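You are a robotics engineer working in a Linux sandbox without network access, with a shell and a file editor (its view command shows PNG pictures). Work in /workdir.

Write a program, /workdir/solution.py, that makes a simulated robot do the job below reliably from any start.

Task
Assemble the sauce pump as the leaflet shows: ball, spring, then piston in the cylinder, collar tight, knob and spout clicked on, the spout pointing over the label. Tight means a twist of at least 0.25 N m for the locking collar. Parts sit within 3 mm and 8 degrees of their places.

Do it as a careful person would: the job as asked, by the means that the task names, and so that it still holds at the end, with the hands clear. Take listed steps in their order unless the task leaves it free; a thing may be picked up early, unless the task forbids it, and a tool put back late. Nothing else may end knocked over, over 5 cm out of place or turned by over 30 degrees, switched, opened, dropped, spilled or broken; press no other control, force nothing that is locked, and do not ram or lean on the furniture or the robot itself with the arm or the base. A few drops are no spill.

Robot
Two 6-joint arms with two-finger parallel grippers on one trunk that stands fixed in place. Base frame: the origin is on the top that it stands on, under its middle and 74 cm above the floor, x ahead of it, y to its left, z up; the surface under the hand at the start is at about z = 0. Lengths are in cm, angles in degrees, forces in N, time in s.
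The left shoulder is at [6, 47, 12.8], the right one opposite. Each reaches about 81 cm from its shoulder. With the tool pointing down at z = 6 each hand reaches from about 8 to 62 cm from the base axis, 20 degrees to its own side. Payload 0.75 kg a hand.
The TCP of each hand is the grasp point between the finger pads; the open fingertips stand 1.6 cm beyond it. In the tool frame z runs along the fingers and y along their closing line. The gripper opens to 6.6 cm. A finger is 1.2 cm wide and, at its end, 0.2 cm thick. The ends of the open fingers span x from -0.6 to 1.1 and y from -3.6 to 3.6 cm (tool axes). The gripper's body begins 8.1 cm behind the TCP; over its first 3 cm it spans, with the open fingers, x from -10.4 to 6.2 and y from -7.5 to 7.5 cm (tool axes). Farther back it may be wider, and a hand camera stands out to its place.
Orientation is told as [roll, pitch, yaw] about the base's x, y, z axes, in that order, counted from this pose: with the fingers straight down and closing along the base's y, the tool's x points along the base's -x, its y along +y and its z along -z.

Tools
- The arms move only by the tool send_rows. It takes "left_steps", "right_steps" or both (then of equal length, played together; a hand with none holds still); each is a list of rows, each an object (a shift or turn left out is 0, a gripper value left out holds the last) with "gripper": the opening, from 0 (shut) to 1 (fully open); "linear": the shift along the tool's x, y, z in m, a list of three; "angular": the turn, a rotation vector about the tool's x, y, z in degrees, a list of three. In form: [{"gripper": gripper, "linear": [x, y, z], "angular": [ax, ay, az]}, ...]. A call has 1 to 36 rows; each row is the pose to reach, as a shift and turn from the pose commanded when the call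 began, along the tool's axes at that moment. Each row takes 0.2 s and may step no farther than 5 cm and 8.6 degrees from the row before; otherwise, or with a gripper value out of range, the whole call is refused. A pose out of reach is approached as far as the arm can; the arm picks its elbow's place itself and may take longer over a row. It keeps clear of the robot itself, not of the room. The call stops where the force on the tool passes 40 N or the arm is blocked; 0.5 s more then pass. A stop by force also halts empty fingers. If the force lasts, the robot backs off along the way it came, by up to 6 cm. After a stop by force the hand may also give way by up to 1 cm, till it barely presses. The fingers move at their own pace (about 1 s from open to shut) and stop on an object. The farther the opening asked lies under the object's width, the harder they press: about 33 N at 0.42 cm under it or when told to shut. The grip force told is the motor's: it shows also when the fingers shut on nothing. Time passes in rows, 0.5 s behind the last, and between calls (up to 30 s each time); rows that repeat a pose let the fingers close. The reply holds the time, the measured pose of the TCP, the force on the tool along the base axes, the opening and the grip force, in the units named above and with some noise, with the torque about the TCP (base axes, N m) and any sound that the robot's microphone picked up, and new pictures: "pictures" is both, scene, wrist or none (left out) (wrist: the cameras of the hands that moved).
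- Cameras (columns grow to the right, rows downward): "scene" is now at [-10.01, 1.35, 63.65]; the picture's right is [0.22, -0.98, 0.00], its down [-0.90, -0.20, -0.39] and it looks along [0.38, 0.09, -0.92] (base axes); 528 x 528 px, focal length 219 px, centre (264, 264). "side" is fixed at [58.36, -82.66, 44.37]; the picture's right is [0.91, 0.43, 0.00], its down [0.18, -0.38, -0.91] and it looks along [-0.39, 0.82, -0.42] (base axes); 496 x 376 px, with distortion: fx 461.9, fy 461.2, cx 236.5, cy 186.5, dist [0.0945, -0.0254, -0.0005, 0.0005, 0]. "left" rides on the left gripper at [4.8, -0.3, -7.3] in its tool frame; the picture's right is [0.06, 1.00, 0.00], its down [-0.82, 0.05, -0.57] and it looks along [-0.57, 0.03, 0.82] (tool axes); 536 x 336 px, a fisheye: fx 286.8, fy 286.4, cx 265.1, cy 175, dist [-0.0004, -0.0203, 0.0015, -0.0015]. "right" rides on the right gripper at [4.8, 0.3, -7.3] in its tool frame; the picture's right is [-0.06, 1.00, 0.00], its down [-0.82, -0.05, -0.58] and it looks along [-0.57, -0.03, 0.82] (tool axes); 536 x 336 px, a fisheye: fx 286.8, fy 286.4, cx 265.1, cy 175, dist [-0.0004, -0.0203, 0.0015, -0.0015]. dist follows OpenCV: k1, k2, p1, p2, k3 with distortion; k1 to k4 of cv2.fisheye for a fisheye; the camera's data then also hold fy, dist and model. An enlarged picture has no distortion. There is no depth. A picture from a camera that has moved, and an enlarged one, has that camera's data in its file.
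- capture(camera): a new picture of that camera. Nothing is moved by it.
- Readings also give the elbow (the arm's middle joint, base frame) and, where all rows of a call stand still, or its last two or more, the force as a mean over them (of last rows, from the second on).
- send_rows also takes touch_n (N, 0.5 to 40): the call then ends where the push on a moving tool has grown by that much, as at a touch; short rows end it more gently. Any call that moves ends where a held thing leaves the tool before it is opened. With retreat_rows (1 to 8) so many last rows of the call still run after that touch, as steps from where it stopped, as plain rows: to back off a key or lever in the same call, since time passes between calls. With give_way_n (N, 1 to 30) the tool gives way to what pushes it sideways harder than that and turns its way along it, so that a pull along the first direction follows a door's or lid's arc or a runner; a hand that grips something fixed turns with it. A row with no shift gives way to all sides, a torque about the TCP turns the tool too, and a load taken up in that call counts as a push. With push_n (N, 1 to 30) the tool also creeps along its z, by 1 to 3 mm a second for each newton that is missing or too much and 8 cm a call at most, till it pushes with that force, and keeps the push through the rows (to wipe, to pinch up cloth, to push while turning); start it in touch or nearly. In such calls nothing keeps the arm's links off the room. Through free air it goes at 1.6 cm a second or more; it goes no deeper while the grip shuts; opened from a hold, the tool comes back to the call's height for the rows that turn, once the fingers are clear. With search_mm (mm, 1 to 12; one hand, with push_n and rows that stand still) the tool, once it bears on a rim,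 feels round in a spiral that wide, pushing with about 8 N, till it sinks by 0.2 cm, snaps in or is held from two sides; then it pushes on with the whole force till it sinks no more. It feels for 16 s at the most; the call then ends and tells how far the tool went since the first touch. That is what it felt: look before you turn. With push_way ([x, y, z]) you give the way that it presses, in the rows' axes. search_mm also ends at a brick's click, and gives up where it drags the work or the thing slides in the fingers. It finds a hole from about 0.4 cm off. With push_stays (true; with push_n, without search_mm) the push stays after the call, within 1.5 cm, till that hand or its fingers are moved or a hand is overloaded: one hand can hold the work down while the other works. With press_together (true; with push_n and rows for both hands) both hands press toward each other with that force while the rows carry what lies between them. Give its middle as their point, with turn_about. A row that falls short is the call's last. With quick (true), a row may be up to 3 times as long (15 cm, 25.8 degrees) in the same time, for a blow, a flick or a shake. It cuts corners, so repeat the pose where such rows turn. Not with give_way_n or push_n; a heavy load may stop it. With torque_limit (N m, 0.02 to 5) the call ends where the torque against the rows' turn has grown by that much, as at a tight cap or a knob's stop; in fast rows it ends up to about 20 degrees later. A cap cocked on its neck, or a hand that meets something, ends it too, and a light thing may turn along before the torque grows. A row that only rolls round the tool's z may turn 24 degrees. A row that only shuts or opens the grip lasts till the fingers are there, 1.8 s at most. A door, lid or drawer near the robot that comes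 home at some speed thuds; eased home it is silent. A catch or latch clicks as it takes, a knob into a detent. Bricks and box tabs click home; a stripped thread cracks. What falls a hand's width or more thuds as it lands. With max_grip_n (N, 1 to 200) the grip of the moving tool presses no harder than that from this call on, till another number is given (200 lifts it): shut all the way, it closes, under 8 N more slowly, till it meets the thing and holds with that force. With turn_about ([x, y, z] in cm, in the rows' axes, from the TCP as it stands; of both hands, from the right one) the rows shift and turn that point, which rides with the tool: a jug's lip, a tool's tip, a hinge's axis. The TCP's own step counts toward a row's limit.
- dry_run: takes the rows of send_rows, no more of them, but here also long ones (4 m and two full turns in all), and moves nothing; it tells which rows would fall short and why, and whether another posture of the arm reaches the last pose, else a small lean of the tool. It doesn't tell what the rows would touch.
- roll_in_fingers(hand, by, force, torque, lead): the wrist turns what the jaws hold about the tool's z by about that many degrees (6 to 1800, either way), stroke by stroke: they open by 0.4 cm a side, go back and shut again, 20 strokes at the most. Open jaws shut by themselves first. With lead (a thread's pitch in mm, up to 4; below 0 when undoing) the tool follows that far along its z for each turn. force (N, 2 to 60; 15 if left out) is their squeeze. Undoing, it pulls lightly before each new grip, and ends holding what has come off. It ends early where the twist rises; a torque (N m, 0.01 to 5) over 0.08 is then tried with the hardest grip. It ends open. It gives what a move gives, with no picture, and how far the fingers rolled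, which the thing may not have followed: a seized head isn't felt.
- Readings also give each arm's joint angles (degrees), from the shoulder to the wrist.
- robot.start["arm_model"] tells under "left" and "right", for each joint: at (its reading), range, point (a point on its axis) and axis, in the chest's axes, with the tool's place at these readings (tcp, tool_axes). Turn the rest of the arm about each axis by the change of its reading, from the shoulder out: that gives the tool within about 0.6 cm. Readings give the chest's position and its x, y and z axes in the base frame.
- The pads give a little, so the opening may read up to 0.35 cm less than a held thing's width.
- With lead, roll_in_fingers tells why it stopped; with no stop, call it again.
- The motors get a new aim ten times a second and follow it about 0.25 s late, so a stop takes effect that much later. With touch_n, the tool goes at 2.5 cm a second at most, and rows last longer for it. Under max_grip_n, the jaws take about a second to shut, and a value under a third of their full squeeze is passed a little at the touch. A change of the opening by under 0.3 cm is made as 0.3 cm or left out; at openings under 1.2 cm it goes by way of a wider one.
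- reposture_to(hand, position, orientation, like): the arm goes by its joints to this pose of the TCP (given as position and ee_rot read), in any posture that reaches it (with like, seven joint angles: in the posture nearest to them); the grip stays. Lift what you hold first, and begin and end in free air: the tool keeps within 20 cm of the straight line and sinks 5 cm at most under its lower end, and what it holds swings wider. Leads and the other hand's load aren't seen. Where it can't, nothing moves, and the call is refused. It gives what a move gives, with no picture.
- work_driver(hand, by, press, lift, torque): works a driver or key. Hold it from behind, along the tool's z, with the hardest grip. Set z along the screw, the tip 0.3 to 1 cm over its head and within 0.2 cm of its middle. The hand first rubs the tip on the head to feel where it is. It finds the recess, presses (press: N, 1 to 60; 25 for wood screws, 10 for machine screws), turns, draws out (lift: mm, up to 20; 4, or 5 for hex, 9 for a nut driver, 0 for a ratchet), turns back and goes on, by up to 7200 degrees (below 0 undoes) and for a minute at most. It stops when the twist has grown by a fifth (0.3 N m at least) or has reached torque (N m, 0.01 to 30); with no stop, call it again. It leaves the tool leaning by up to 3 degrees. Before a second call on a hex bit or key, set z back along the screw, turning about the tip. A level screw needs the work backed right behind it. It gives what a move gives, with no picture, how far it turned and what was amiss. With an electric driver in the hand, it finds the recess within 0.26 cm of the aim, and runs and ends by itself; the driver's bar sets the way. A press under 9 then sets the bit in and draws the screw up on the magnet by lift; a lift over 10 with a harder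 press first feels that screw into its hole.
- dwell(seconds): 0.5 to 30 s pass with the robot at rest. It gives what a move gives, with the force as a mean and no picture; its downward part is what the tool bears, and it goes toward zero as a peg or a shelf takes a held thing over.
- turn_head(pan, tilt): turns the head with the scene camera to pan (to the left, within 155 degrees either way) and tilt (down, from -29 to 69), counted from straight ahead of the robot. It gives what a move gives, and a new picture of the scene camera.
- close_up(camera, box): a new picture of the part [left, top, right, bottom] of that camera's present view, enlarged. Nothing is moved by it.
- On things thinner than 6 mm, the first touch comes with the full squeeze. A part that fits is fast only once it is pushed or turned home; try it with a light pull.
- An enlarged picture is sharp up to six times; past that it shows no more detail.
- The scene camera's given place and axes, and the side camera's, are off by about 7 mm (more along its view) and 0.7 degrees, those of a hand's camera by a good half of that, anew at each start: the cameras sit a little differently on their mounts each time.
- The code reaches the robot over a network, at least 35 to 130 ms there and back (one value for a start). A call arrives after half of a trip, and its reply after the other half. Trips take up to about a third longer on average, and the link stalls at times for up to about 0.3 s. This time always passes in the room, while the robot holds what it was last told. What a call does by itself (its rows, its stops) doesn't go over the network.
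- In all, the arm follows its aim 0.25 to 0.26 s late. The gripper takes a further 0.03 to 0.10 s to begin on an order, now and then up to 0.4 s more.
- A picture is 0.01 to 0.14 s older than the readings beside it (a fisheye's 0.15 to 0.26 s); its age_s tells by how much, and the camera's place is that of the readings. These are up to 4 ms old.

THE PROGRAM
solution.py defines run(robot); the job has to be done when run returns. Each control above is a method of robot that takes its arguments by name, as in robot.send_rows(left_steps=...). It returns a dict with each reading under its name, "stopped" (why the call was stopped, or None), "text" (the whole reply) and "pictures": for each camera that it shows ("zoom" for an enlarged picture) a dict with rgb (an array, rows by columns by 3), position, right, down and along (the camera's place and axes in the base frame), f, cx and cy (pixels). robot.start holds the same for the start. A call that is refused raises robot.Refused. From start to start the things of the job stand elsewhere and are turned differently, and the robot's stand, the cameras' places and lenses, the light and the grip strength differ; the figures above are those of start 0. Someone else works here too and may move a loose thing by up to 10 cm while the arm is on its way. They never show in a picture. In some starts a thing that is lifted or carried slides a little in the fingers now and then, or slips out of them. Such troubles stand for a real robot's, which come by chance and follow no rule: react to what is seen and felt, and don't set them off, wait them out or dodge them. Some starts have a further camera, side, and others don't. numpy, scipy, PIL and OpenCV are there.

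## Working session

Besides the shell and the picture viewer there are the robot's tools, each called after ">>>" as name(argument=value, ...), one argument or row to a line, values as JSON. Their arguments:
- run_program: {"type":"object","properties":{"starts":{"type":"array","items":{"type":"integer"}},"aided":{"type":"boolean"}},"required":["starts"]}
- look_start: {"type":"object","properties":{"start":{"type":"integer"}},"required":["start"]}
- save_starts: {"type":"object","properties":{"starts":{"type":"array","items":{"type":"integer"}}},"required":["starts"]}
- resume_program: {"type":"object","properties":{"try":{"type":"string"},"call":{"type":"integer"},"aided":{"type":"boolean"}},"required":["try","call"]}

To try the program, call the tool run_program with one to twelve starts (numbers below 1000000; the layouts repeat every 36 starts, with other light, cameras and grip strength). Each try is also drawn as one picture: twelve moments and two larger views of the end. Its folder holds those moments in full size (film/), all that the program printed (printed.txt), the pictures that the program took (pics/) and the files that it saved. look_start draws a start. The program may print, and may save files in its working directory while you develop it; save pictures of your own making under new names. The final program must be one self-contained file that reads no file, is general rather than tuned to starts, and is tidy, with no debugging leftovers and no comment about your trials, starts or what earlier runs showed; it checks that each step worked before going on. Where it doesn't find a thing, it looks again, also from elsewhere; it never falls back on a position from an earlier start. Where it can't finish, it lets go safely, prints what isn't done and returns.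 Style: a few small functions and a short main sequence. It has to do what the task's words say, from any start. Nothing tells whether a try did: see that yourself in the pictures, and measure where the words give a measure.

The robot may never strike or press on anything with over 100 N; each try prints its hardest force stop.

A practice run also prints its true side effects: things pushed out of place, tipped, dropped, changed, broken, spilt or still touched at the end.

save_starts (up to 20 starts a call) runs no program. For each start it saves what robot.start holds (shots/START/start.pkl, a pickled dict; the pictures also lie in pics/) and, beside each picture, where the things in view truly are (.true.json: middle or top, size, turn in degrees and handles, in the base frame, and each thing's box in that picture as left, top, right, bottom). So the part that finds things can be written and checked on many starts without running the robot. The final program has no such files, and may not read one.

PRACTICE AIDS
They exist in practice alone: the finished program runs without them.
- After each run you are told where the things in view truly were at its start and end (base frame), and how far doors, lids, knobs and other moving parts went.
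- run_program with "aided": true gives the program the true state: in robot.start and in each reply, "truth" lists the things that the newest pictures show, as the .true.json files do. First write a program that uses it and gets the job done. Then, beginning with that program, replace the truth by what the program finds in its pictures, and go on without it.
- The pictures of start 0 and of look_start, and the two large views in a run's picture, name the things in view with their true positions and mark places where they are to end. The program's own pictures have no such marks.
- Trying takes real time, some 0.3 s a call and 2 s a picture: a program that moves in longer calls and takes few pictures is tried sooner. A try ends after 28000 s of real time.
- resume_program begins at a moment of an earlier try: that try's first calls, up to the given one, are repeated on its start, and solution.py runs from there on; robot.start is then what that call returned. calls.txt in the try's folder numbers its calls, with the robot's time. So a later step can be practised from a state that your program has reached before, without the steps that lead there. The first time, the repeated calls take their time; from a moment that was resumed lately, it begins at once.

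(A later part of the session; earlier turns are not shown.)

```bash
cd /workdir; ls; wc -l src/*.py; ls keep; cat mk.sh
```

```text
__pycache__
alltruth.txt
bl.py
ck.py
dev.py
dry.py
e_.py
ed.py
exp
fake.py
feas.py
g1.py
g10.py
g11.py
g2.py
g3.py
g4.py
g5.py
g6.py
g7.py
g8.py
g9.py
geo0.pkl
geofit.py
h2.py
helix.py
keep
kinfit.pkl
lf.py
lf0.out
lf1.out
lf2.out
lf2.py
lf3.py
lg.py
lib0.py
lid.out
lid.py
mk.sh
mont.py
mos.py
mounts.pkl
mstat.py
odd.py
odd2.py
odd3.py
p1.py
p2.py
p3.py
p4.py
p5.py
p6.py
pics
plotlay.py
raw.py
re2.py
re3.py
re4.py
re5.py
re6.py
re6s.py
relook.py
rims.py
rims2.py
rs.sh
runs
s118.py
sc.py
shifts.py
shots
solution.py
sp.py
spst.py
src
src_v1
src_v2
start0
sum.py
sv1.py
sv2.py
sv3.out
sv3.py
svstat.py
t1.py
t_.py
tf.py
tr.py
v.png
v0.png
v1.png
v2.png
    90 src/00_head.py
   177 src/10_shapes.py
    62 src/15_models.py
   249 src/20_fit.py
   253 src/30_arm.py
   155 src/35_find.py
   223 src/40_look.py
   146 src/45_survey.py
   225 src/50_plan.py
   464 src/60_steps.py
  2044 total
solution_051.py
src_051
#!/bin/bash
cd /workdir; cat src/[0-9]*.py exp/dbg.py "$@" > solution.py; python3 -m py_compile solution.py
```

```bash
cd /workdir; cat src/00_head.py src/10_shapes.py src/15_models.py
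```

```text
"""Assemble the sauce pump: jar, lid, cylinder, ball, spring, piston, collar, knob, spout.

Every part has an edge model that is fitted to the pictures of the head and hand cameras.  The fit tells
where the part is, where the hand truly is and how the part sits in the fingers.  Lengths are in cm.
"""
import itertools

import cv2
import numpy as np
from scipy.linalg import block_diag
from scipy.spatial import ConvexHull, cKDTree
from scipy.spatial.transform import Rotation

# ---------------------------------------------------------------- frames

UP = np.array([0.0, 0.0, 1.0])
AXES = np.vstack([np.eye(3), -np.eye(3)])
TOOL_DOWN = np.diag([-1.0, 1.0, -1.0])


def unit(v):
    v = np.asarray(v, float)
    return v / (np.linalg.norm(v, axis=-1, keepdims=True) + 1e-12)


def turn(x=0.0, y=0.0, z=0.0):
    """Rotation matrix of a rotation vector in degrees."""
    return Rotation.from_rotvec([x, y, z], degrees=True).as_matrix()


def turn_of(R):
    return Rotation.from_matrix(R).as_rotvec(degrees=True)


def about(axis, degrees):
    """Poses turned about one of the three axes, one for each angle."""
    a, (i, j) = np.radians(degrees), ((axis + 1) % 3, (axis + 2) % 3)
    T = np.tile(np.eye(4), (*np.shape(a), 1, 1))
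    T[..., i, i], T[..., i, j], T[..., j, i], T[..., j, j] = np.cos(a), -np.sin(a), np.sin(a), np.cos(a)
    return T


def frame(p=(0, 0, 0), R=None):
    T = np.eye(4)
    T[:3, 3] = p
    if R is not None:
        T[:3, :3] = R
    return T


def inv(T):
    return frame(-T[:3, :3].T @ T[:3, 3], T[:3, :3].T)


def apply(T, P):
    return np.asarray(P, float) @ T[:3, :3].T + T[:3, 3]


def nudged(T, d):
    """T shifted by d[:3] and turned about its own origin by d[3:] (base axes, degrees)."""
    return frame(T[:3, 3] + d[:3], turn(*d[3:]) @ T[:3, :3])


def offset(A, B):
    """The nudge that takes A to B."""
    return np.r_[B[:3, 3] - A[:3, 3], turn_of(B[:3, :3] @ A[:3, :3].T)]


def between(A, B, shift, degrees):
    """Poses from A on to B, in steps no longer than these."""
    d = offset(A, B)
    count = int(max(np.linalg.norm(d[:3]) / shift, np.linalg.norm(d[3:]) / degrees)) + 1
    return np.array([nudged(A, d * (k + 1) / count) for k in range(count)])


def raised(T, dz):
    return frame(dz * UP) @ T


def yaw_of(T):
    return np.degrees(np.arctan2(T[1, 0], T[0, 0]))


def angle(a, b):
    return np.degrees(np.arccos(np.clip(unit(a) @ unit(b), -1, 1)))


def wrap(a, period=360):
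    return (a + period / 2) % period - period / 2


# ---------------------------------------------------------------- shapes


class Lathe:
    """An (r, z) profile swept round a vertical axis, or round a rectangle of half sides `core`.

    `rims` are the profile's points that show as edges; `plain` tells whether its colour can be relied on.
    """
    CELL = 0.02

    def __init__(self, profile, at=(0, 0), core=(0, 0), rims=None, plain=True):
        self.profile, self.at, self.core = np.array(profile, float), np.r_[at, 0.0], np.r_[core, 0.0]
        self.plain = plain
        self.rims = [i for i in (range(len(profile)) if rims is None else rims) if profile[i][0] > 0]
        self.low = self.profile.min(0) - 0.1
        cells = np.rint((self.profile - self.low) / self.CELL).astype(np.int32)
        grid = cv2.fillPoly(np.zeros(cells.max(0)[::-1] + 5, np.uint8), [cells], 1)
        if self.profile[:, 0].min() == 0:
            grid[:, :5] = grid[:, 6:7]
        self.grid = cv2.erode(grid, np.ones((3, 3), np.uint8)).astype(bool)
        half = self.core + np.array([1, 1, 0]) * self.profile[:, 0].max()
        self.box = self.at + np.array([-half + self.profile[:, 1].min() * UP, half + self.profile[:, 1].max() * UP])

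    def ring(self, r, z, count):
        """Points evenly spread round the shape at one profile point, with their outward directions."""
        a = np.radians(np.concatenate([np.linspace(q, q + 90, 31) for q in range(0, 360, 90)] + [[360]]))
        corner = np.repeat([[1, 1, 0], [-1, 1, 0], [-1, -1, 0], [1, -1, 0], [1, 1, 0]], 31, 0)[:len(a)]
        P = self.at + corner * self.core + np.c_[r * np.cos(a), r * np.sin(a), np.full(len(a), z)]
        run = np.r_[0, np.cumsum(np.linalg.norm(np.diff(P, axis=0), axis=1) + 1e-9)]
        s = (np.arange(count) + 0.5) * run[-1] / count
        a = np.interp(s, run, a)
        return np.column_stack([np.interp(s, run, c) for c in P.T]), np.c_[np.cos(a), np.sin(a), 0 * a]

    def edges(self, eye, step):
        """Points and directions of the rims, and of the walls' outlines as seen from `eye`."""
        for r, z in self.profile[self.rims]:
            P, out = self.ring(r, z, max(12, int((2 * np.pi * r + 4 * self.core.sum()) / step)))
            yield P, np.cross(UP, out)
        for (r, z), (r2, z2) in zip(self.profile, self.profile[1:]):
            if z2 - z < 0.35 or min(r, r2) == 0:
                continue
            P, out = self.ring(r, z, 360)
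            facing = np.sum((out * (z2 - z) - UP * (r2 - r)) * (eye - P), 1) > 0
            share = (np.arange(n := max(2, int((z2 - z) / step))) + 0.5)[:, None] / n
            for i in np.flatnonzero(facing != np.roll(facing, 1)):
                along = out[i] * (r2 - r) + UP * (z2 - z)
                yield P[i] + share * along, np.tile(unit(along), (n, 1))

    def skin(self):
        """Points on the surface that span the shape."""
        return np.vstack([self.ring(r, z, 12 + int(4 * r + 3 * self.core.sum()))[0] for r, z in self.profile if r > 0])

    def inside(self):
        """Points that lie well within the shape's outline from any side."""
        heights = np.linspace(*self.box[:, 2], 7)[1:-1] if len(self.rims) > 1 else self.profile[self.rims, 1]
        radii = [max(self.profile[self.profile[:, 1] >= z - 0.01, 0].max() - 1, 0) for z in heights]
        return np.vstack([self.ring(r, z, self.plain * 30 // len(heights))[0] for r, z in zip(radii, heights)])

    def radius(self, P):
        return np.linalg.norm(np.maximum(np.abs(P[:, :2] - self.at[:2]) - self.core[:2], 0), axis=1)

    def holds(self, P):
        i = np.clip(np.rint((np.c_[self.radius(P) + 0.004, P[:, 2]] - self.low) / self.CELL), 0, np.array(self.grid.shape[::-1]) - 1)
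        return self.grid[i[:, 1].astype(int), i[:, 0].astype(int)]

    def gap(self, P):
        beside, beyond = self.radius(P) - self.profile[:, 0].max(), np.maximum(self.box[0, 2] - P[:, 2], P[:, 2] - self.box[1, 2])
        return np.where((beside > 0) & (beyond > 0), np.hypot(beside, beyond), np.maximum(beside, beyond))


class Tube:
    """A round tube along a path."""

    def __init__(self, path, radius):
        path = np.array(path, float)
        self.run = np.r_[0, np.cumsum(np.linalg.norm(np.diff(path, axis=0), axis=1))]
        self.path, self.radius = path, radius
        self.box = np.array([path.min(0) - radius, path.max(0) + radius])
        self.tree = cKDTree(self.points(0.05))

    def points(self, step):
        return np.column_stack([np.interp(np.arange(step / 2, self.run[-1], step), self.run, c) for c in self.path.T])

    def edges(self, eye, step):
        P = self.points(step)
        along = unit(np.gradient(P, axis=0))
        side = np.cross(along, unit(eye - P))
        keep = np.linalg.norm(side, axis=1) > 0.4
        for sign in (1, -1):
            yield (P + sign * self.radius * unit(side))[keep], along[keep]
        k, a = np.linalg.norm(side, axis=1).argmin(), np.linspace(-1, 1, 15)[:, None]
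        bend = np.cross(np.gradient(along, axis=0)[k], unit(eye - P[k]))
        if not keep[k] and np.linalg.norm(bend) > 0.2 * step:
            out = np.cos(a) * np.cross(unit(bend), unit(eye - P[k])) + np.sin(a) * unit(bend)
            yield P[k] + self.radius * out, np.cross(unit(eye - P[k]), out)

    def skin(self):
        return (self.points(0.4)[:, None] + self.radius * AXES).reshape(-1, 3)

    def inside(self):
        return self.points(0.25)

    def holds(self, P):
        return np.isfinite(self.tree.query(P, distance_upper_bound=0.9 * self.radius)[0])

    def gap(self, P):
        return self.tree.query(P, distance_upper_bound=6)[0] - self.radius


class Ball:
    """A ball that stands on the origin."""

    def __init__(self, radius):
        self.radius, self.box = radius, radius * np.array([[-1, -1, 0], [1, 1, 2]])

    def edges(self, eye, step):
        way = eye - self.radius * UP
        lean, first = self.radius / np.linalg.norm(way), unit(np.cross(way, [1, 0.01, 0]))
        a = np.arange(0, 2 * np.pi, step / self.radius / 2)[:, None]
        out = np.cos(a) * first + np.sin(a) * np.cross(unit(way), first)
        yield self.radius * (UP + lean * unit(way) + np.sqrt(1 - lean ** 2) * out), np.cross(unit(way), out)

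    def skin(self):
        return self.radius * (UP + AXES)

    def inside(self):
        return self.radius * (UP + 0.4 * AXES)

    def holds(self, P):
        return self.gap(P) < -0.04

    def gap(self, P):
        return np.linalg.norm(P - self.radius * UP, axis=1) - self.radius


class Block:
    """The convex hull of some corners, with the edges `lines` (pairs of corners) to fit."""

    def __init__(self, corners, lines=()):
        self.corners, self.lines = np.array(corners, float), lines
        self.planes = np.unique(ConvexHull(self.corners).equations.round(5), axis=0)
        self.box = np.array([self.corners.min(0), self.corners.max(0)])

    def edges(self, eye, step):
        for i, j in self.lines:
            along = self.corners[j] - self.corners[i]
            share = (np.arange(n := max(3, int(np.linalg.norm(along) / step))) + 0.5)[:, None] / n
            yield self.corners[i] + share * along, np.tile(unit(along), (n, 1))

    def skin(self):
        return self.corners

    def inside(self):
        return np.vstack([self.corners + share * (self.corners.mean(0) - self.corners) for share in (0.15, 0.5)])

    def holds(self, P):
        return self.gap(P) < -0.02

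    def gap(self, P):
        return (P @ self.planes[:, :3].T + self.planes[:, 3]).max(1)


def hides(solid, P, eye, step=0.08):
    """Which of the points P the solid hides from `eye` (all in the solid's frame)."""
    way = unit(eye - P) + 1e-9
    a, b = (solid.box[0] - P) / way, (solid.box[1] - P) / way
    near = np.maximum(np.minimum(a, b).max(1), 0.05)
    far = np.minimum(np.maximum(a, b).min(1), np.linalg.norm(eye - P, axis=1))
    step = max(step, np.ptp(solid.box, axis=0).min() / 100)
    counts = np.maximum(np.ceil((far - near) / step), 0).astype(int)
    ray = np.repeat(np.arange(len(P)), counts)
    depth = near[ray] + step * (np.arange(len(ray)) - np.repeat(np.cumsum(counts) - counts, counts))
    hidden = np.zeros(len(P), bool)
    hidden[ray[solid.holds(P[ray] + depth[:, None] * way[ray])]] = True
    return hidden


# ---------------------------------------------------------------- the parts (origin at the foot, label toward -y)


def bent(corners, cut):
    """A path through the corners, with each bend rounded off."""
    c, t = np.array(corners, float), np.linspace(0, 1, 9)[:, None]
    bends = [b + cut * ((1 - t) ** 2 * unit(a - b) + t ** 2 * unit(d - b)) for a, b, d in zip(c, c[1:], c[2:])]
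    return np.vstack([c[:1], *bends, c[-1:]])


def box(xs, ys, zs, lines=()):
    return Block(list(itertools.product(xs, ys, zs)), lines)


def drum(radius, height):
    return Lathe([(0, 0), (radius, 0), (radius, height), (0, height)])


FINGER = np.array([[0.7, 0, 1.6], [0.7, 0.16, 1.6], [-0.3, 0, 1.6], [1.49, 2.01, -2.5], [-2.5, 0.6, -4.5], [-0.3, 0.16, 1.6],
                   [2.6, 0.3, -2.7], [2.0, 2.2, -2.7], [-2.5, 2.2, -4.5], [2.6, 0.6, -5.0], [2.6, 2.6, -5.0]])


def fingers(opening):
    """The fingers and their carriages, in the tool's frame."""
    return [solid for side in (1, -1) for solid in (Block((FINGER + [0, opening / 2, 0]) * [1, side, 1]),
                                                    box((-3, 2.2), side * (opening / 2 + np.array([0.4, 3.8])), (-8, -3.4)))]


def finger_edges(opening):
    """The edges of the fingers that the hand's camera sees against the background."""
    return [Block((FINGER[:5] + [0, opening / 2, 0]) * [1, side, 1], [(1, 3), (0, 2), (2, 4)]) for side in (1, -1)]


PALM = Block([(x, y, z) for x, wide in ((-10.6, 3.6), (-3.2, 7.7), (3.2, 7.7), (6.4, 2)) for y in (-wide, wide) for z in (-8, -16)])
RULING = [(x, s) for x in (-21, -10.05, 0, 10.05, 21) for s in (0, 29.7)] + [(x, s) for s in (0, 9.5, 18.25, 29.7) for x in (-21, 21)]
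CORE = (3.35, 5.15)
NECK, PORT, DIMPLE = (0, 1.8), (0, -3.6), (0.5, 0, 2)
MODELS = {
    "stand": [Lathe([(0, 0), (2.05, 0), (2.05, 8.5), (1.9, 8.5), (1.75, 8.33), (1.75, 1.5), (0, 1.5)], core=CORE, rims=[2, 4])],
    "jar": [Lathe([(0, 0), (1.4, 0), (1.65, 0.43), (1.65, 8.6), (1.5, 8.6), (1.35, 8.45), (1.35, 0.3), (0, 0.3)], core=CORE, rims=[2, 3, 5])],
    "lid": [Lathe([(0, 0), (1.1, 0), (1.3, 0.6), (1.85, 0.6), (1.85, 0.88), (0, 0.88)], core=CORE, rims=[4]),
            Lathe([(1.56, 0.88), (1.87, 0.88), (1.87, 3.0), (1.8, 3.1), (1.66, 3.1), (1.56, 3.0)], at=NECK, rims=[1, 5], plain=False),
            Lathe([(0.59, 0.88), (0.99, 0.88), (0.99, 1.9), (0.69, 1.9), (0.59, 1.8)], at=PORT, rims=[1, 4], plain=False)],
    "cylinder": [Lathe([(0, 0), (1.25, 0), (1.42, 0.15), (1.42, 9.62), (1.8, 9.62), (1.8, 10.8), (1.26, 10.8), (1.11, 10.64), (1.11, 1), (0, 1)],
                       rims=[2, 4, 5, 6, 7])],
    "piston": [Lathe([(0, 0), (0.9, 0), (1.05, 0.2), (1.05, 0.78), (1.05, 1.06), (1.05, 1.75), (0, 1.8)], rims=[2, 3, 4, 5]),
               Lathe([(0, 1.7), (0.49, 1.8), (0.49, 7.64), (0.38, 7.8), (0, 7.8)], rims=[2, 3], plain=False)],
    "spring": [Lathe([(0.82, 0.15), (0.99, 0.15), (0.99, 4.65), (0.82, 4.65)], rims=[1, 2, 3])],
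    "collar": [Lathe([(2.0, 0), (2.5, 0), (2.5, 2.58), (2.31, 2.8), (0.56, 2.8), (0.56, 2.4), (2.0, 2.4)], rims=[1, 2, 3, 4])],
    "knob": [Lathe([(0, 0), (1.0, 0), (1.0, 1.3), (2.0, 1.3), (2.0, 2.3), (1.6, 2.7), (0, 2.7)], rims=[1, 3, 4, 5])],
    "ball": [Ball(0.8)],
    "spout": [Lathe([(0, 0), (0.43, 0), (0.55, 0.14), (0.55, 1.2), (0.94, 1.2), (0.94, 2.76), (0.8, 2.9), (0.56, 2.9), (0, 2.9)], rims=[2, 4, 5, 7]),
              Tube(bent([(0, 0, 2.9), (0, 0, 5.9), (0, -5.98, 5.9), (0, -6.16, 4.27)], 1.4), 0.54)],
    "label": [box((-3, 3), (-7.25, -7.2), (2.85, 6.85), [(0, 1), (1, 5), (5, 4), (4, 0)])],
    "leaflet": [Block([(x, 0.473 * s - 9.65, 0.881 * s + 0.2) for x, s in RULING] + [(-21, 9.65, 0), (21, 9.65, 0)], np.arange(18).reshape(9, 2))],
    "screws": [box((x - 0.6, x + 0.6), (-0.6, 0.6), (0.6, 1)) for x in (-11.2, 20.1)],
    "rack": [box((16, 17.2), (-4.6, -3.8), (0, 6.6)), box((16, 17.2), (-3.8, -2.5), (0, 2.2)), box((-12.4, 21.3), (-1.1, 1.1), (0, 0.9)),
             box((-9.95, 18.85), (-2.5, 2.5), (0, 2.2), [(1, 3), (3, 7), (7, 5), (5, 1), (0, 2), (2, 6), (6, 4), (4, 0)])]
    + [Lathe([(r, 2.2), (r + 0.02, 2.2), (r + 0.02, 2.18)], at=(x, 0), rims=[0], plain=False) for x, r in ((-5.5, 1.46), (5.6, 1.09), (11.05, 1.11), (16.6, 0.6))],
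}
```

```bash
cd /workdir; cat src/20_fit.py src/30_arm.py
```

```text
# ---------------------------------------------------------------- fitting models to pictures


class Body:
    """Solids at a pose.  `spread` is the covariance of a nudge of it; None holds it fixed to its parent."""

    def __init__(self, name, solids, T, spread=None, parent=None, step=0.25):
        self.name, self.solids, self.local, self.parent = name, solids, T, parent
        self.spread, self.step = spread, step
        self.match, self.seen, self.score, self.snapped = 0.0, 0, 0.0, False

    @property
    def T(self):
        return self.local if self.parent is None else self.parent.T @ self.local

    @T.setter
    def T(self, T):
        self.local = T if self.parent is None else inv(self.parent.T) @ T

    @property
    def p(self):
        return self.T[:3, 3]

    def chain(self):
        return ([] if self.spread is None else [self]) + ([] if self.parent is None else self.parent.chain())

    @property
    def middle(self):
        own = np.vstack([solid.box for solid in self.solids])
        return apply(self.T, (own.min(0) + own.max(0)) / 2)

    def corners(self):
        return apply(self.T, [c for solid in self.solids for c in itertools.product(*solid.box.T)])

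    def hull(self):
        """Some points all over the body, in its own frame."""
        return np.vstack([solid.skin() for solid in self.solids])

    def gap(self, P):
        local = apply(inv(self.T), P)
        return np.min([solid.gap(local) for solid in self.solids], 0)

    def outline(self, eye, others=(), step=None):
        """Points and directions (base frame) of the edges that can be seen from `eye`."""
        T = self.T
        found = [np.zeros((2, 0, 3))] + [e for solid in self.solids for e in solid.edges(apply(inv(T), eye), step or self.step)]
        P, along = apply(T, np.vstack([e[0] for e in found])), np.vstack([e[1] for e in found]) @ T[:3, :3].T
        keep = in_sight(P, eye, dict.fromkeys([self, *others]))
        return P[keep], along[keep]


def in_sight(P, eye, bodies):
    """The indices of the points that none of the bodies hides from `eye`.  A camera sees out of the solid that houses it."""
    keep = np.arange(len(P))
    for body in bodies:
        back = inv(body.T)
        for solid in body.solids:
            if not solid.holds(apply(back, eye[None]))[0]:
                keep = keep[~hides(solid, apply(back, P[keep]), apply(back, eye))]
    return keep


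def spread(shift, tilt, R=None):
    """Covariance of a nudge from its standard deviations along and about the axes R."""
    axes = np.kron(np.eye(2), np.eye(3) if R is None else R)
    return axes @ np.diag(np.r_[np.broadcast_to(shift, 3), np.broadcast_to(tilt, 3)] ** 2 + 1e-8) @ axes.T


class View:
    """A picture.  Its camera rides on the body `mount`, at the pose `local`."""

    def __init__(self, picture, mount, local):
        self.picture, self.mount, self.local = picture, mount, local
        self.rgb = picture["rgb"]
        smooth = cv2.GaussianBlur(self.rgb.astype(np.float32), (0, 0), 0.8)
        self.smooth = 2.5 * smooth - 1.5 * smooth.mean(2, keepdims=True)
        self.size = np.array(self.rgb.shape[1::-1])

    @property
    def T(self):
        return self.mount.T @ self.local

    @property
    def eye(self):
        return self.T[:3, 3]

    def project(self, P):
        pic, Q = self.picture, apply(inv(self.T), P)
        xy = Q[..., :2] / np.maximum(Q[..., 2:], 1e-3)
        if pic.get("model") == "fisheye":
            r = np.linalg.norm(xy, axis=-1, keepdims=True) + 1e-9
            t = np.arctan(r)
            xy = xy * t * (1 + sum(k * t ** (2 * i + 2) for i, k in enumerate(pic["dist"]))) / r
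        return xy * [pic["f"], pic.get("fy", pic["f"])] + [pic["cx"] - 0.5, pic["cy"] - 0.5]

    def within(self, uv, margin=3):
        return np.all((uv > margin) & (uv < self.size - 1 - margin), -1)

    def colours(self, uv):
        flat = uv.reshape(len(uv), -1, 2).astype(np.float32)
        return cv2.remap(self.smooth, flat, None, cv2.INTER_LINEAR, borderMode=cv2.BORDER_REPLICATE).reshape(*uv.shape[:-1], 3)

    def trace(self, body, others=(), step=None):
        """The body's visible edge points, their pixels and their normals in the picture."""
        P, along = body.outline(self.eye, others, step)
        uv = self.project(P)
        way = unit(self.project(P + 0.01 * along) - uv)
        keep = self.within(uv)
        return P[keep], uv[keep], (way[:, ::-1] * [1, -1])[keep]

    def edges_near(self, uv, normal, reach, count=4):
        """Offsets along the normals (pixels) and strengths (0 to 1) of the strongest edges near each point."""
        steps = np.arange(-max(reach, 12) - 2, max(reach, 12) + 3.0)
        side = normal[:, ::-1] * [1, -1]
        grid = uv[:, None, None] + steps[:, None, None] * normal[:, None, None] + np.arange(-3, 4, 1.5)[:, None] * side[:, None, None]
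        colour = self.colours(grid).mean(2)
        slope = np.linalg.norm(colour[:, 2:] - colour[:, :-2], axis=2) / (colour[:, 1:-1].mean(2) + 60) * 100
        before, mid, after = slope[:, :-2], slope[:, 1:-1], slope[:, 2:]
        floor = max(4 * np.percentile(slope, 30), 3.5)
        strength = np.where((mid >= before) & (mid > after) & (np.abs(steps[2:-2]) <= reach), mid ** 2 / (mid ** 2 + floor ** 2), 0)
        green = colour @ [-0.5, 1, -0.5]
        strength *= 0.75 + 0.25 * np.minimum(np.abs(green[:, 4:] - green[:, :-4]) / (0.4 * np.ptp(green, axis=1, keepdims=True) + 4), 1)
        place = steps[2:-2] + np.clip(0.5 * (before - after) / np.minimum(before - 2 * mid + after, -1e-6), -1, 1)
        best = np.argsort(-strength, 1)[:, :count]
        return np.take_along_axis(place, best, 1), np.take_along_axis(strength, best, 1)


def free_nodes(views, bodies):
    return list(dict.fromkeys(node for b in [v.mount for v in views] + list(bodies) for node in b.chain()[::-1]))


def nudge_all(free, d):
    for k, node in reversed(list(enumerate(free))):
        node.T = nudged(node.T, d[6 * k:6 * k + 6])


def motion(view, body, others, free, step=None):
    """The body's edge pixels and normals, the pixels per cm, and how these pixels move with a nudge of the
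    free bodies and with a slight distortion of the model."""
    P, uv, normal = view.trace(body, others, step)
    slope = np.column_stack([np.sum((view.project(P + 0.01 * e) - uv) * normal, 1) for e in np.eye(3)]) / 0.01
    J = np.zeros((len(P), 6 * len(free)))
    for sign, chain in ((1, body.chain()), (-1, view.mount.chain())):
        for node in chain:
            k = 6 * free.index(node)
            J[:, k:k + 6] += sign * np.c_[slope, np.radians(np.cross(P - node.p, slope))]
    corners = body.corners()
    out = 2 * (P - corners.mean(0)) / np.ptp(corners, axis=0)
    return uv, normal, np.linalg.norm(slope, axis=1, keepdims=True), J, (slope[:, :, None] * out[:, None]).reshape(-1, 9)


def linearise(views, bodies, others, free, reach):
    """For all edge points: how they move with the free bodies and with distortions, and where edges lie near them (cm)."""
    found = []
    for k, (view, (owner, body)) in enumerate(itertools.product(views, enumerate(bodies))):
        uv, normal, scale, J, warp = motion(view, body, [*bodies, *others], free)
        if len(uv) > 3:
            place, strength = view.edges_near(uv, normal, int(np.clip(reach * np.median(scale), 3, 40)), 5)
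            warp = np.kron(np.eye(len(views) * len(bodies))[k], warp * np.hypot(0.022, 0.6 / scale))
            found.append((J / scale, warp / scale, place / scale, strength, np.hypot(0.45 / scale[:, 0], 0.015), np.full(len(uv), owner)))
    return [np.concatenate(column) for column in zip(*found)]


def fit(views, bodies, others=(), reach=0.6, moved=0):
    """Moves the bodies, and the mounts of the cameras, till the models' edges lie on those in the pictures.

    `moved` tells how far they have been nudged off their likeliest poses already.  Sets each body's `match` (the share
    of its visible edges that was found) and `seen` (their number), and returns the covariance of the free bodies' nudges.
    """
    free = free_nodes(views, bodies)
    prior = block_diag(*[np.linalg.inv(node.spread) for node in free])
    moved, rng = moved + np.zeros(len(prior)), np.random.default_rng(0)
    cover = np.linalg.inv(prior)
    for body in bodies:
        body.match, body.seen = 0.0, 0
    for width, starts, haze in ((reach, 48, 0.3), (0.3, 96, 0.13), (0.25, 96, 0.13), (0.12, 1, 0.15)):
        terms = linearise(views, bodies, others, free, width)
        if not terms:
            break
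        J, warp, place, strength, noise, owner = terms
        if starts == 1:
            J, moved = np.hstack([J, warp]), np.r_[moved, np.zeros(warp.shape[1])]
            prior = block_diag(prior, np.eye(warp.shape[1]))
        wide = np.linalg.inv(prior + J.T @ J / len(J) * len(prior) / (0.5 * width) ** 2)
        d = rng.standard_normal((starts, len(prior))) @ np.linalg.cholesky(wide).T
        d[0] = 0
        for blur in width * haze * np.array([1, 0.7, 0.45, 0.25, 0.1, 0, 0]):
            sigma = np.hypot(noise, blur)
            miss = place - (d @ J.T)[:, :, None]
            like = strength * np.exp(-0.5 * (miss / (1.5 * sigma[:, None])) ** 2)
            weight = like / (like.sum(2, keepdims=True) + 0.15) / (8 * sigma[:, None] ** 2)
            H = (J.T * weight.sum(2)[:, None]) @ J + prior
            d += np.linalg.solve(H, ((weight * miss).sum(2) @ J - (d + moved) @ prior)[..., None])[..., 0]
        best = np.argmax(like.max(2).sum(1) / 4 - 0.5 * np.sum((d + moved) @ prior * (d + moved), 1))
        nudge_all(free, d[best])
        moved, cover = moved + d[best], np.linalg.inv(H[best])
        for k, body in enumerate(bodies):
            body.seen = int(np.sum(owner == k))
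            body.match = float(like[best].max(1)[owner == k].sum() / max(body.seen, 1))
    return cover


def edge_maps(view, shrink):
    """How strong an edge lies at each pixel of the shrunk picture, for eight directions of its normal."""
    small = cv2.resize(view.smooth, None, fx=1 / shrink, fy=1 / shrink, interpolation=cv2.INTER_AREA)
    level = (small.mean(2, keepdims=True) + 60) / 25
    gx, gy = cv2.Sobel(small, -1, 1, 0) / level, cv2.Sobel(small, -1, 0, 1) / level
    xx, xy, yy = (cv2.GaussianBlur(np.sum(a * b, 2), (0, 0), 0.7) for a, b in ((gx, gx), (gx, gy), (gy, gy)))
    floor = max(16 * np.percentile(xx + yy, 30), 25)
    maps = []
    for a in np.arange(8) * np.pi / 4:
        across = np.maximum((xx - yy) * np.cos(a) + 2 * xy * np.sin(a) - 0.4 * (xx + yy), 0)
        maps.append((across / (across + floor)).astype(np.float32))
    return maps


def shift_scores(maps, shrink, uv, normal, radius):
    """Mean edge strength under the points, for every shift of them by up to `radius` shrunk pixels."""
    bins = np.rint(np.arctan2(normal[:, 1], normal[:, 0]) * 8 / np.pi).astype(int) % 8
    cells = np.rint((uv + 0.5) / shrink - 0.5).astype(int)
    total, (rows, columns) = np.zeros((2 * radius + 1,) * 2, np.float32), maps[0].shape
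    for b, (u, v) in zip(bins.tolist(), cells.tolist()):
        left, top, right, bottom = max(u - radius, 0), max(v - radius, 0), min(u + radius + 1, columns), min(v + radius + 1, rows)
        if left < right and top < bottom:
            total[top - v + radius:bottom - v + radius, left - u + radius:right - u + radius] += maps[b][top:bottom, left:right]
    return total / max(len(uv), 1)


def slide(view, bodies, others=()):
    """Brings the bodies roughly onto their edges, by the likeliest nudge that shifts and rolls them in the picture."""
    free = free_nodes([view], bodies)
    uv, normal, scale, J, _ = (np.vstack(c) for c in zip(*[motion(view, b, [*bodies, *others], free) for b in bodies]))
    if len(uv) < 12:
        return
    arms, cover = uv - uv.mean(0), block_diag(*[node.spread for node in free])
    plain = np.c_[normal, np.radians(arms[:, 0] * normal[:, 1] - arms[:, 1] * normal[:, 0])]
    A = np.linalg.solve(plain.T @ plain + 0.1 * np.eye(3), plain.T @ J)
    doubt = A @ cover @ A.T + 0.01 * np.eye(3)
    shrink = max(1, int(round(0.1 * np.median(scale) + 0.02 * arms.std(0).max())))
    maps, cells = edge_maps(view, shrink), int(3 * np.sqrt(doubt.diagonal()[:2].max()) / shrink) + 1
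    v, u = (np.indices((2 * cells + 1,) * 2) - cells) * shrink
    count, best = int(min(np.sqrt(doubt[2, 2]), 8)), (-1, None)
    for roll in 2.5 * np.arange(-count, count + 1):
        R, moves = turn(z=roll)[:2, :2], np.stack([u, v, roll + 0 * u], -1).reshape(-1, 3)
        scores = shift_scores(maps, shrink, arms @ R.T + uv.mean(0), normal @ R.T, cells).ravel()
        scores -= 0.006 * np.sum(moves @ np.linalg.inv(doubt) * moves, 1)
        best = max(best, (scores.max(), moves[scores.argmax()]), key=lambda pair: pair[0])
    nudge_all(free, cover @ A.T @ np.linalg.solve(doubt, best[1]))

# ---------------------------------------------------------------- the arms


class Trouble(Exception):
    """A step did not go as planned."""


def camera_pose(picture):
    u, _, vt = np.linalg.svd(np.column_stack([picture["right"], picture["down"], picture["along"]]))
    return frame(picture["position"], u @ vt)


def enlarged(robot, camera, wide, P):
    """A new picture of the camera with the field `wide`, enlarged as far as the points P allow."""
    uv = np.clip(wide.project(P), 0, wide.size)
    half = max(np.ptp(uv, axis=0).max() / 2 + 5, 45)
    if 2 * half > 0.9 * wide.size.min():
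        return robot.capture(camera=camera)["pictures"][camera]
    middle = np.clip((uv.min(0) + uv.max(0)) / 2, half, wide.size - half)
    return robot.close_up(camera=camera, box=[int(v) for v in (*middle - half, *middle + half)])["pictures"]["zoom"]


def balls(xs, ys, zs, radius):
    return np.array([(*p, radius) for p in itertools.product(xs, ys, zs)])


BULK = np.vstack([balls((-1.5, 1.5), np.linspace(-6, 6, 7), [-9.6], 1.7), balls([4.8], [0], (-7.6, -9.5), 1.6),
                  balls((-8.2, -5.2), (-1.2, 1.2), (-10.4, -13.5), 2.4), balls([0], [0], (-12, -16, -20), 4)])


def carried(T, P):
    """The points P as carried by each of the poses T."""
    return P[:, :3] @ T[:, :3, :3].transpose(0, 2, 1) + T[:, None, :3, 3]


def hand_balls(opening):
    """Balls (x, y, z, radius) that fill out the hand, in the tool's frame."""
    one = np.vstack([balls(np.linspace(a + r, b - r, n), [opening / 2 + r], [z], r) for z, a, b, r, n in (
        (1.5, -0.3, 0.7, 0.1, 3), (0.8, -0.6, 1.1, 0.25, 3), (0, -0.9, 1.4, 0.45, 3), (-1.2, -1.4, 2, 0.75, 3),
        (-2.8, -2, 2.6, 1.15, 3), (-4.6, -2.6, 2.6, 1.3, 3), (-6.6, -2.8, 2.8, 1.6, 2))])
    return np.vstack([one, one * [1, -1, 1, 1], BULK])


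class Arm:
    """One arm.  Joints: waist, upper arm from the vertical, elbow, and the wrist's roll, pitch and roll.

    The true hand lies off the read one.  `error` holds what the pictures have taught about that: the joints'
    offsets, their sag under gravity, a shift of the shoulder, and offsets that only hold near the present posture.
    """
    SLACK = np.array([0.3, 0.65, 0.75, 0.25, 0.45, 0.3])
    LOCAL = np.array([0.15, 0.25, 0.3, 0.6, 0.6, 0.5])

    def __init__(self, robot, name):
        self.robot, self.name, self.side = robot, name, 1 if name == "left" else -1
        model = robot.start["arm_model"][name]
        corners = np.array([model["point"][i] for i in (1, 3, 5)] + [model["tcp"]])
        self.shoulder, self.links = corners[0] + robot.start["chest position"], np.linalg.norm(np.diff(corners, axis=0), axis=1)
        self.limits = np.array([sorted((-75 * self.side, 63 * self.side)), (-46, 79), (21, 158), (-125, 125), (18, 123), (-171, 171)])
        self.base = Body("base", [drum(11, 11.5)], frame(self.shoulder * [1, 1, 0]))
        self.error, self.cover = np.zeros(19), np.diag(np.r_[1, 1, 1, 2.5, 2.5, 2.5, 0.7, 0.7, 0.7, 0.7, 1.3, 1.3, 0.6, self.LOCAL] ** 2)
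        self.hand, self.load, self.lag, self.q = Body("hand", [], np.eye(4), step=0.15), None, np.zeros(6), None
        self.held_width, self.opening, self.ready = 0.0, 0.0, False
        self.note(robot.start)
        self.lens = robot.start["pictures"][name]
        self.mount, self.lens_shift = inv(self.read) @ camera_pose(self.lens), np.zeros(3)

    # Kinematics, for one pose or for many.

    def chain(self, q):
        """The poses of the elbow, the wrist and the tool."""
        q = np.moveaxis(q, -1, 0)
        elbow = frame(self.shoulder) @ about(2, q[0]) @ about(1, q[1]) @ frame(self.links[0] * UP)
        wrist = elbow @ about(1, q[2]) @ frame(self.links[1] * UP)
        return elbow, wrist, wrist @ about(2, q[3]) @ about(1, q[4]) @ about(2, q[5]) @ frame(self.links[2] * UP)

    def joints(self, T):
        a, b, c = self.links
        x, y, z = np.moveaxis(T[..., :3, 3] - c * T[..., :3, 2] - self.shoulder, -1, 0)
        d = np.sqrt(x * x + y * y + z * z)
        waist, lift, bend = np.degrees([np.arctan2(y, x), np.arccos(z / d) - np.arccos(np.clip((d * d + a * a - b * b) / (2 * a * d), -1, 1)),
                                        np.arccos(np.clip((d * d - a * a - b * b) / (2 * a * b), -1, 1))])
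        R = about(1, -lift - bend) @ about(2, -waist) @ T
        wrist = np.degrees([np.arctan2(R[..., 1, 2], R[..., 0, 2]), np.arccos(np.clip(R[..., 2, 2], -1, 1)), np.arctan2(R[..., 2, 1], -R[..., 2, 0])])
        return np.stack([waist, lift, bend, *wrist], -1)

    @staticmethod
    def weights(q):
        """How hard gravity pulls at each joint, in units of its own."""
        lift, fore, roll, pitch = np.radians([q[..., 1], q[..., 1] + q[..., 2], q[..., 3], q[..., 4]])
        return np.stack([0 * lift, np.sin(lift) + 0.6 * np.sin(fore), np.sin(fore), -np.sin(fore) * np.sin(roll) * np.sin(pitch),
                         np.sin(fore) * np.cos(roll) * np.cos(pitch) + np.cos(fore) * np.sin(pitch), 0 * lift], -1)

    def offsets(self, q, error):
        return error[:6] + error[13:] + self.weights(q) * np.r_[0, error[6:10], 0]

    def true(self, q, error=None):
        """Where the hand truly is at these readings."""
        error = self.error if error is None else error
        return frame(error[10:13]) @ self.chain(q + self.offsets(q, error))[2]

    def aim(self, T):
        """The readings at which the hand truly is at T."""
        q = self.joints(frame(-self.error[10:13]) @ T)
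        return q - self.offsets(q - self.offsets(q, self.error), self.error)

    def strain(self, T):
        """How near T takes the joints to their limits; infinite where it is out of reach."""
        q = self.aim(T)
        room = np.minimum(q - self.limits[:, 0], self.limits[:, 1] - q)
        return np.where(room.min(-1) > 0, np.sum(3 * np.exp(-np.abs(room) / [2, 5, 10, 25, 6, 25]), -1), np.inf)

    def room(self, T, things, opening=None, loaded=False, floor=0.0):
        """The least gap between the arm, with the hand at each of the poses T, and the table, its own base or the things."""
        filling = hand_balls(self.width if opening is None else opening)
        if loaded and self.load:
            P = apply(self.load.local, self.load.hull())
            filling = np.vstack([filling, np.c_[P, np.zeros(len(P))]])
        elbow, wrist = (link[:, None, :3, 3] for link in self.chain(self.joints(T))[:2])
        P = np.concatenate([carried(T, filling), elbow + np.linspace(0, 0.85, 6)[:, None] * (wrist - elbow)], 1).reshape(-1, 3)
        gap = np.min([P[:, 2] - floor] + [body.gap(P) for body in (*things, self.base) if body is not self.load], 0)
        return (gap.reshape(len(T), -1) - np.r_[filling[:, 3], np.full(6, 4)]).min(1)

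    def bulk(self):
        """The arm as something that stands in the way."""
        joints = apply(inv(self.hand.T), [self.shoulder] + [T[:3, 3] for T in self.chain(self.q)[:2]])
        return Body("arm", [*fingers(self.width), PALM, Tube(joints, 4.5)], np.eye(4), parent=self.hand)

    # Learning from pictures.

    def slopes(self):
        T = self.true(self.q)
        return np.column_stack([offset(T, self.true(self.q, self.error + 0.01 * e)) / 0.01 for e in np.eye(len(self.error))])

    def doubt(self):
        J = self.slopes()
        return J @ self.cover @ J.T + spread(0.003, 0.003)

    def learn(self, cover):
        """Takes over the hand's fitted pose, which is known to within `cover`."""
        before = self.doubt()
        gain = self.cover @ self.slopes().T @ np.linalg.inv(before)
        self.cover = self.cover - gain @ (before - cover) @ gain.T
        for _ in range(3):
            self.error = self.error + gain @ offset(self.true(self.q), self.hand.T)
        self.hand.T, self.base.T = self.true(self.q), frame((self.shoulder + self.error[10:13]) * [1, 1, 0])

    def wide(self):
        """The camera's whole field, to foresee what a picture would show."""
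        return View(self.lens, self.hand, frame(self.lens_shift) @ self.mount)

    def view(self, P):
        """A new picture of the hand's camera that takes in the points P."""
        picture = enlarged(self.robot, self.name, self.wide(), P)
        camera, R = camera_pose(picture), self.read[:3, :3]
        self.place(frame(camera[:3, 3] - R @ self.mount[:3, 3], R))
        return View(picture, self.hand, frame(self.lens_shift) @ inv(self.read) @ camera)

    # Moving.

    def place(self, read):
        q = self.joints(read)
        if self.q is not None:
            moved = np.abs(q - self.q)
            keep = np.r_[np.ones(13), np.exp(-(moved + 0.4 * moved[:5].max()) / 40)]
            self.error = keep * self.error
            self.cover = self.cover * np.outer(keep, keep) + np.diag(np.r_[np.zeros(13), self.LOCAL ** 2] * (1 - keep ** 2))
        self.read, self.q = read, q
        self.hand.T = self.true(q)

    def note(self, reply):
        R = Rotation.from_euler("xyz", reply[self.name + "_ee_rot"], degrees=True).as_matrix() @ TOOL_DOWN
        self.width, self.borne = reply[self.name + "_width"], reply[self.name + "_ft_force"][2]
        if self.load:
            heard = str(reply.get("heard"))
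            self.load.snapped = "snap" in heard or self.load.snapped and "pop" not in heard
        self.hand.solids = fingers(self.width)
        self.place(frame(reply[self.name + "_position"], R))
        return reply

    def rows(self, rows, **options):
        try:
            return self.note(self.robot.send_rows(**{self.name + "_steps": rows}, **options))
        except self.robot.Refused as refusal:
            raise Trouble(f"the {self.name} arm refused to move: {refusal}") from None

    def send(self, path):
        """Sends the joints along `path`.  Friction holds each of them till its command leads it by half its slack."""
        lag, steps = self.lag, [np.eye(4)]
        for before, q in zip([self.q, *path], path):
            half = (self.SLACK + np.abs(self.weights(q)) * [0, 1.3, 0, 0, 0, 0]) / 2
            lag = np.where(np.abs(q - before) > 0.08, np.sign(q - before) * half, lag)
            steps += list(between(steps[-1], inv(self.read) @ self.chain(q + lag - self.lag)[2], 4.8, 8.4))
        reply = self.rows([{"linear": (T[:3, 3] / 100).tolist(), "angular": turn_of(T[:3, :3]).tolist()} for T in steps[1:]])
        self.lag = np.clip(lag + 0.55 * (path[-1] - self.q), -half, half)
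        return reply

    def follow(self, path):
        while len(path):
            stopped = self.send(path[:14])["stopped"]
            if stopped:
                raise Trouble(f"the {self.name} arm was stopped: {stopped}")
            path = path[14:]

    def line(self, T):
        """The joints' path for a straight move of the hand."""
        path = self.aim(between(self.hand.T, T, 1.5, 4))
        if np.any(path < self.limits[:, 0] - 3) or np.any(path > self.limits[:, 1] + 3):
            raise Trouble(f"the {self.name} arm does not reach that far")
        return path

    def move(self, T, within=0.4, tries=3, tip=(0, 0, 0)):
        """Moves straight to T, and corrects till the point `tip` of the hand is that near its place."""
        for _ in range(tries):
            miss = apply(T, tip) - apply(self.hand.T, tip)
            if np.linalg.norm(miss * [1, 1, 0.5]) < within and np.linalg.norm(offset(self.hand.T, T)[3:]) < max(1.5, 3 * within):
                return
            self.follow(self.line(T))

    def swing(self, *corners):
        """The joints' path through the corners, in steps that one row may take."""
        path = []
        for a, b in zip(corners, corners[1:]):
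            count = int(np.abs(b - a) @ [1.9, 1.9, 1.5, 0.9, 0.9, 0.7] / 6.5) + 1
            path += [a + (b - a) * (k + 1) / count for k in range(count) if np.any(a != b)]

    def travel(self, T, things, within):
        """Goes to T by the joints, lifting the arm on the way as far as the things call for."""
        goal, lift = self.aim(T), np.array([0, -9.0, 0, 0, 0, 0])
        lifts = [np.outer(pair, lift) for pair in sorted(itertools.product(range(6), repeat=2), key=lambda pair: sum(pair) + 0.5 * max(pair))]
        detours = np.random.default_rng(0).normal(2 * lift, 12, (300, 2, 6))
        for clearance, (up, down) in (*itertools.product((3, 1.5), lifts), *itertools.product((1.5,), detours)):
            path = self.swing(self.q, *np.clip([self.q + up, goal + down], *(self.limits + [-3, 3]).T), goal)
            poses = self.true(np.vstack([self.q, path]))
            room, places = self.room(poses, things, loaded=True), poses[:, :3, 3]
            need = np.minimum(*[room[end] + 0.3 * np.linalg.norm(places - places[end], axis=1) for end in (0, -1)])
            if np.all(room > np.minimum(need, clearance) - 0.3):
                self.follow(path)
                return self.move(T, within)
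        raise Trouble(f"the {self.name} arm finds no free way")

    def grip(self, opening, force=200):
        self.rows([{"gripper": float(np.clip(opening / 6.6, 0, 1))}], max_grip_n=force)
        return self.width

    def press(self, force, count=8, **options):
        """Pushes straight down, with some newtons more than `force`."""
        return self.rows([{"linear": [0, 0, 0]}] * count, push_n=force, push_way=(-self.hand.T[2, :3]).tolist(), **options)

    def roll(self, by, step, **options):
        """Rolls the hand about its own axis."""
        return self.rows([{"angular": [0, 0, a]} for a in np.linspace(0, by, int(abs(by) / step) + 2)[1:]], **options)
```

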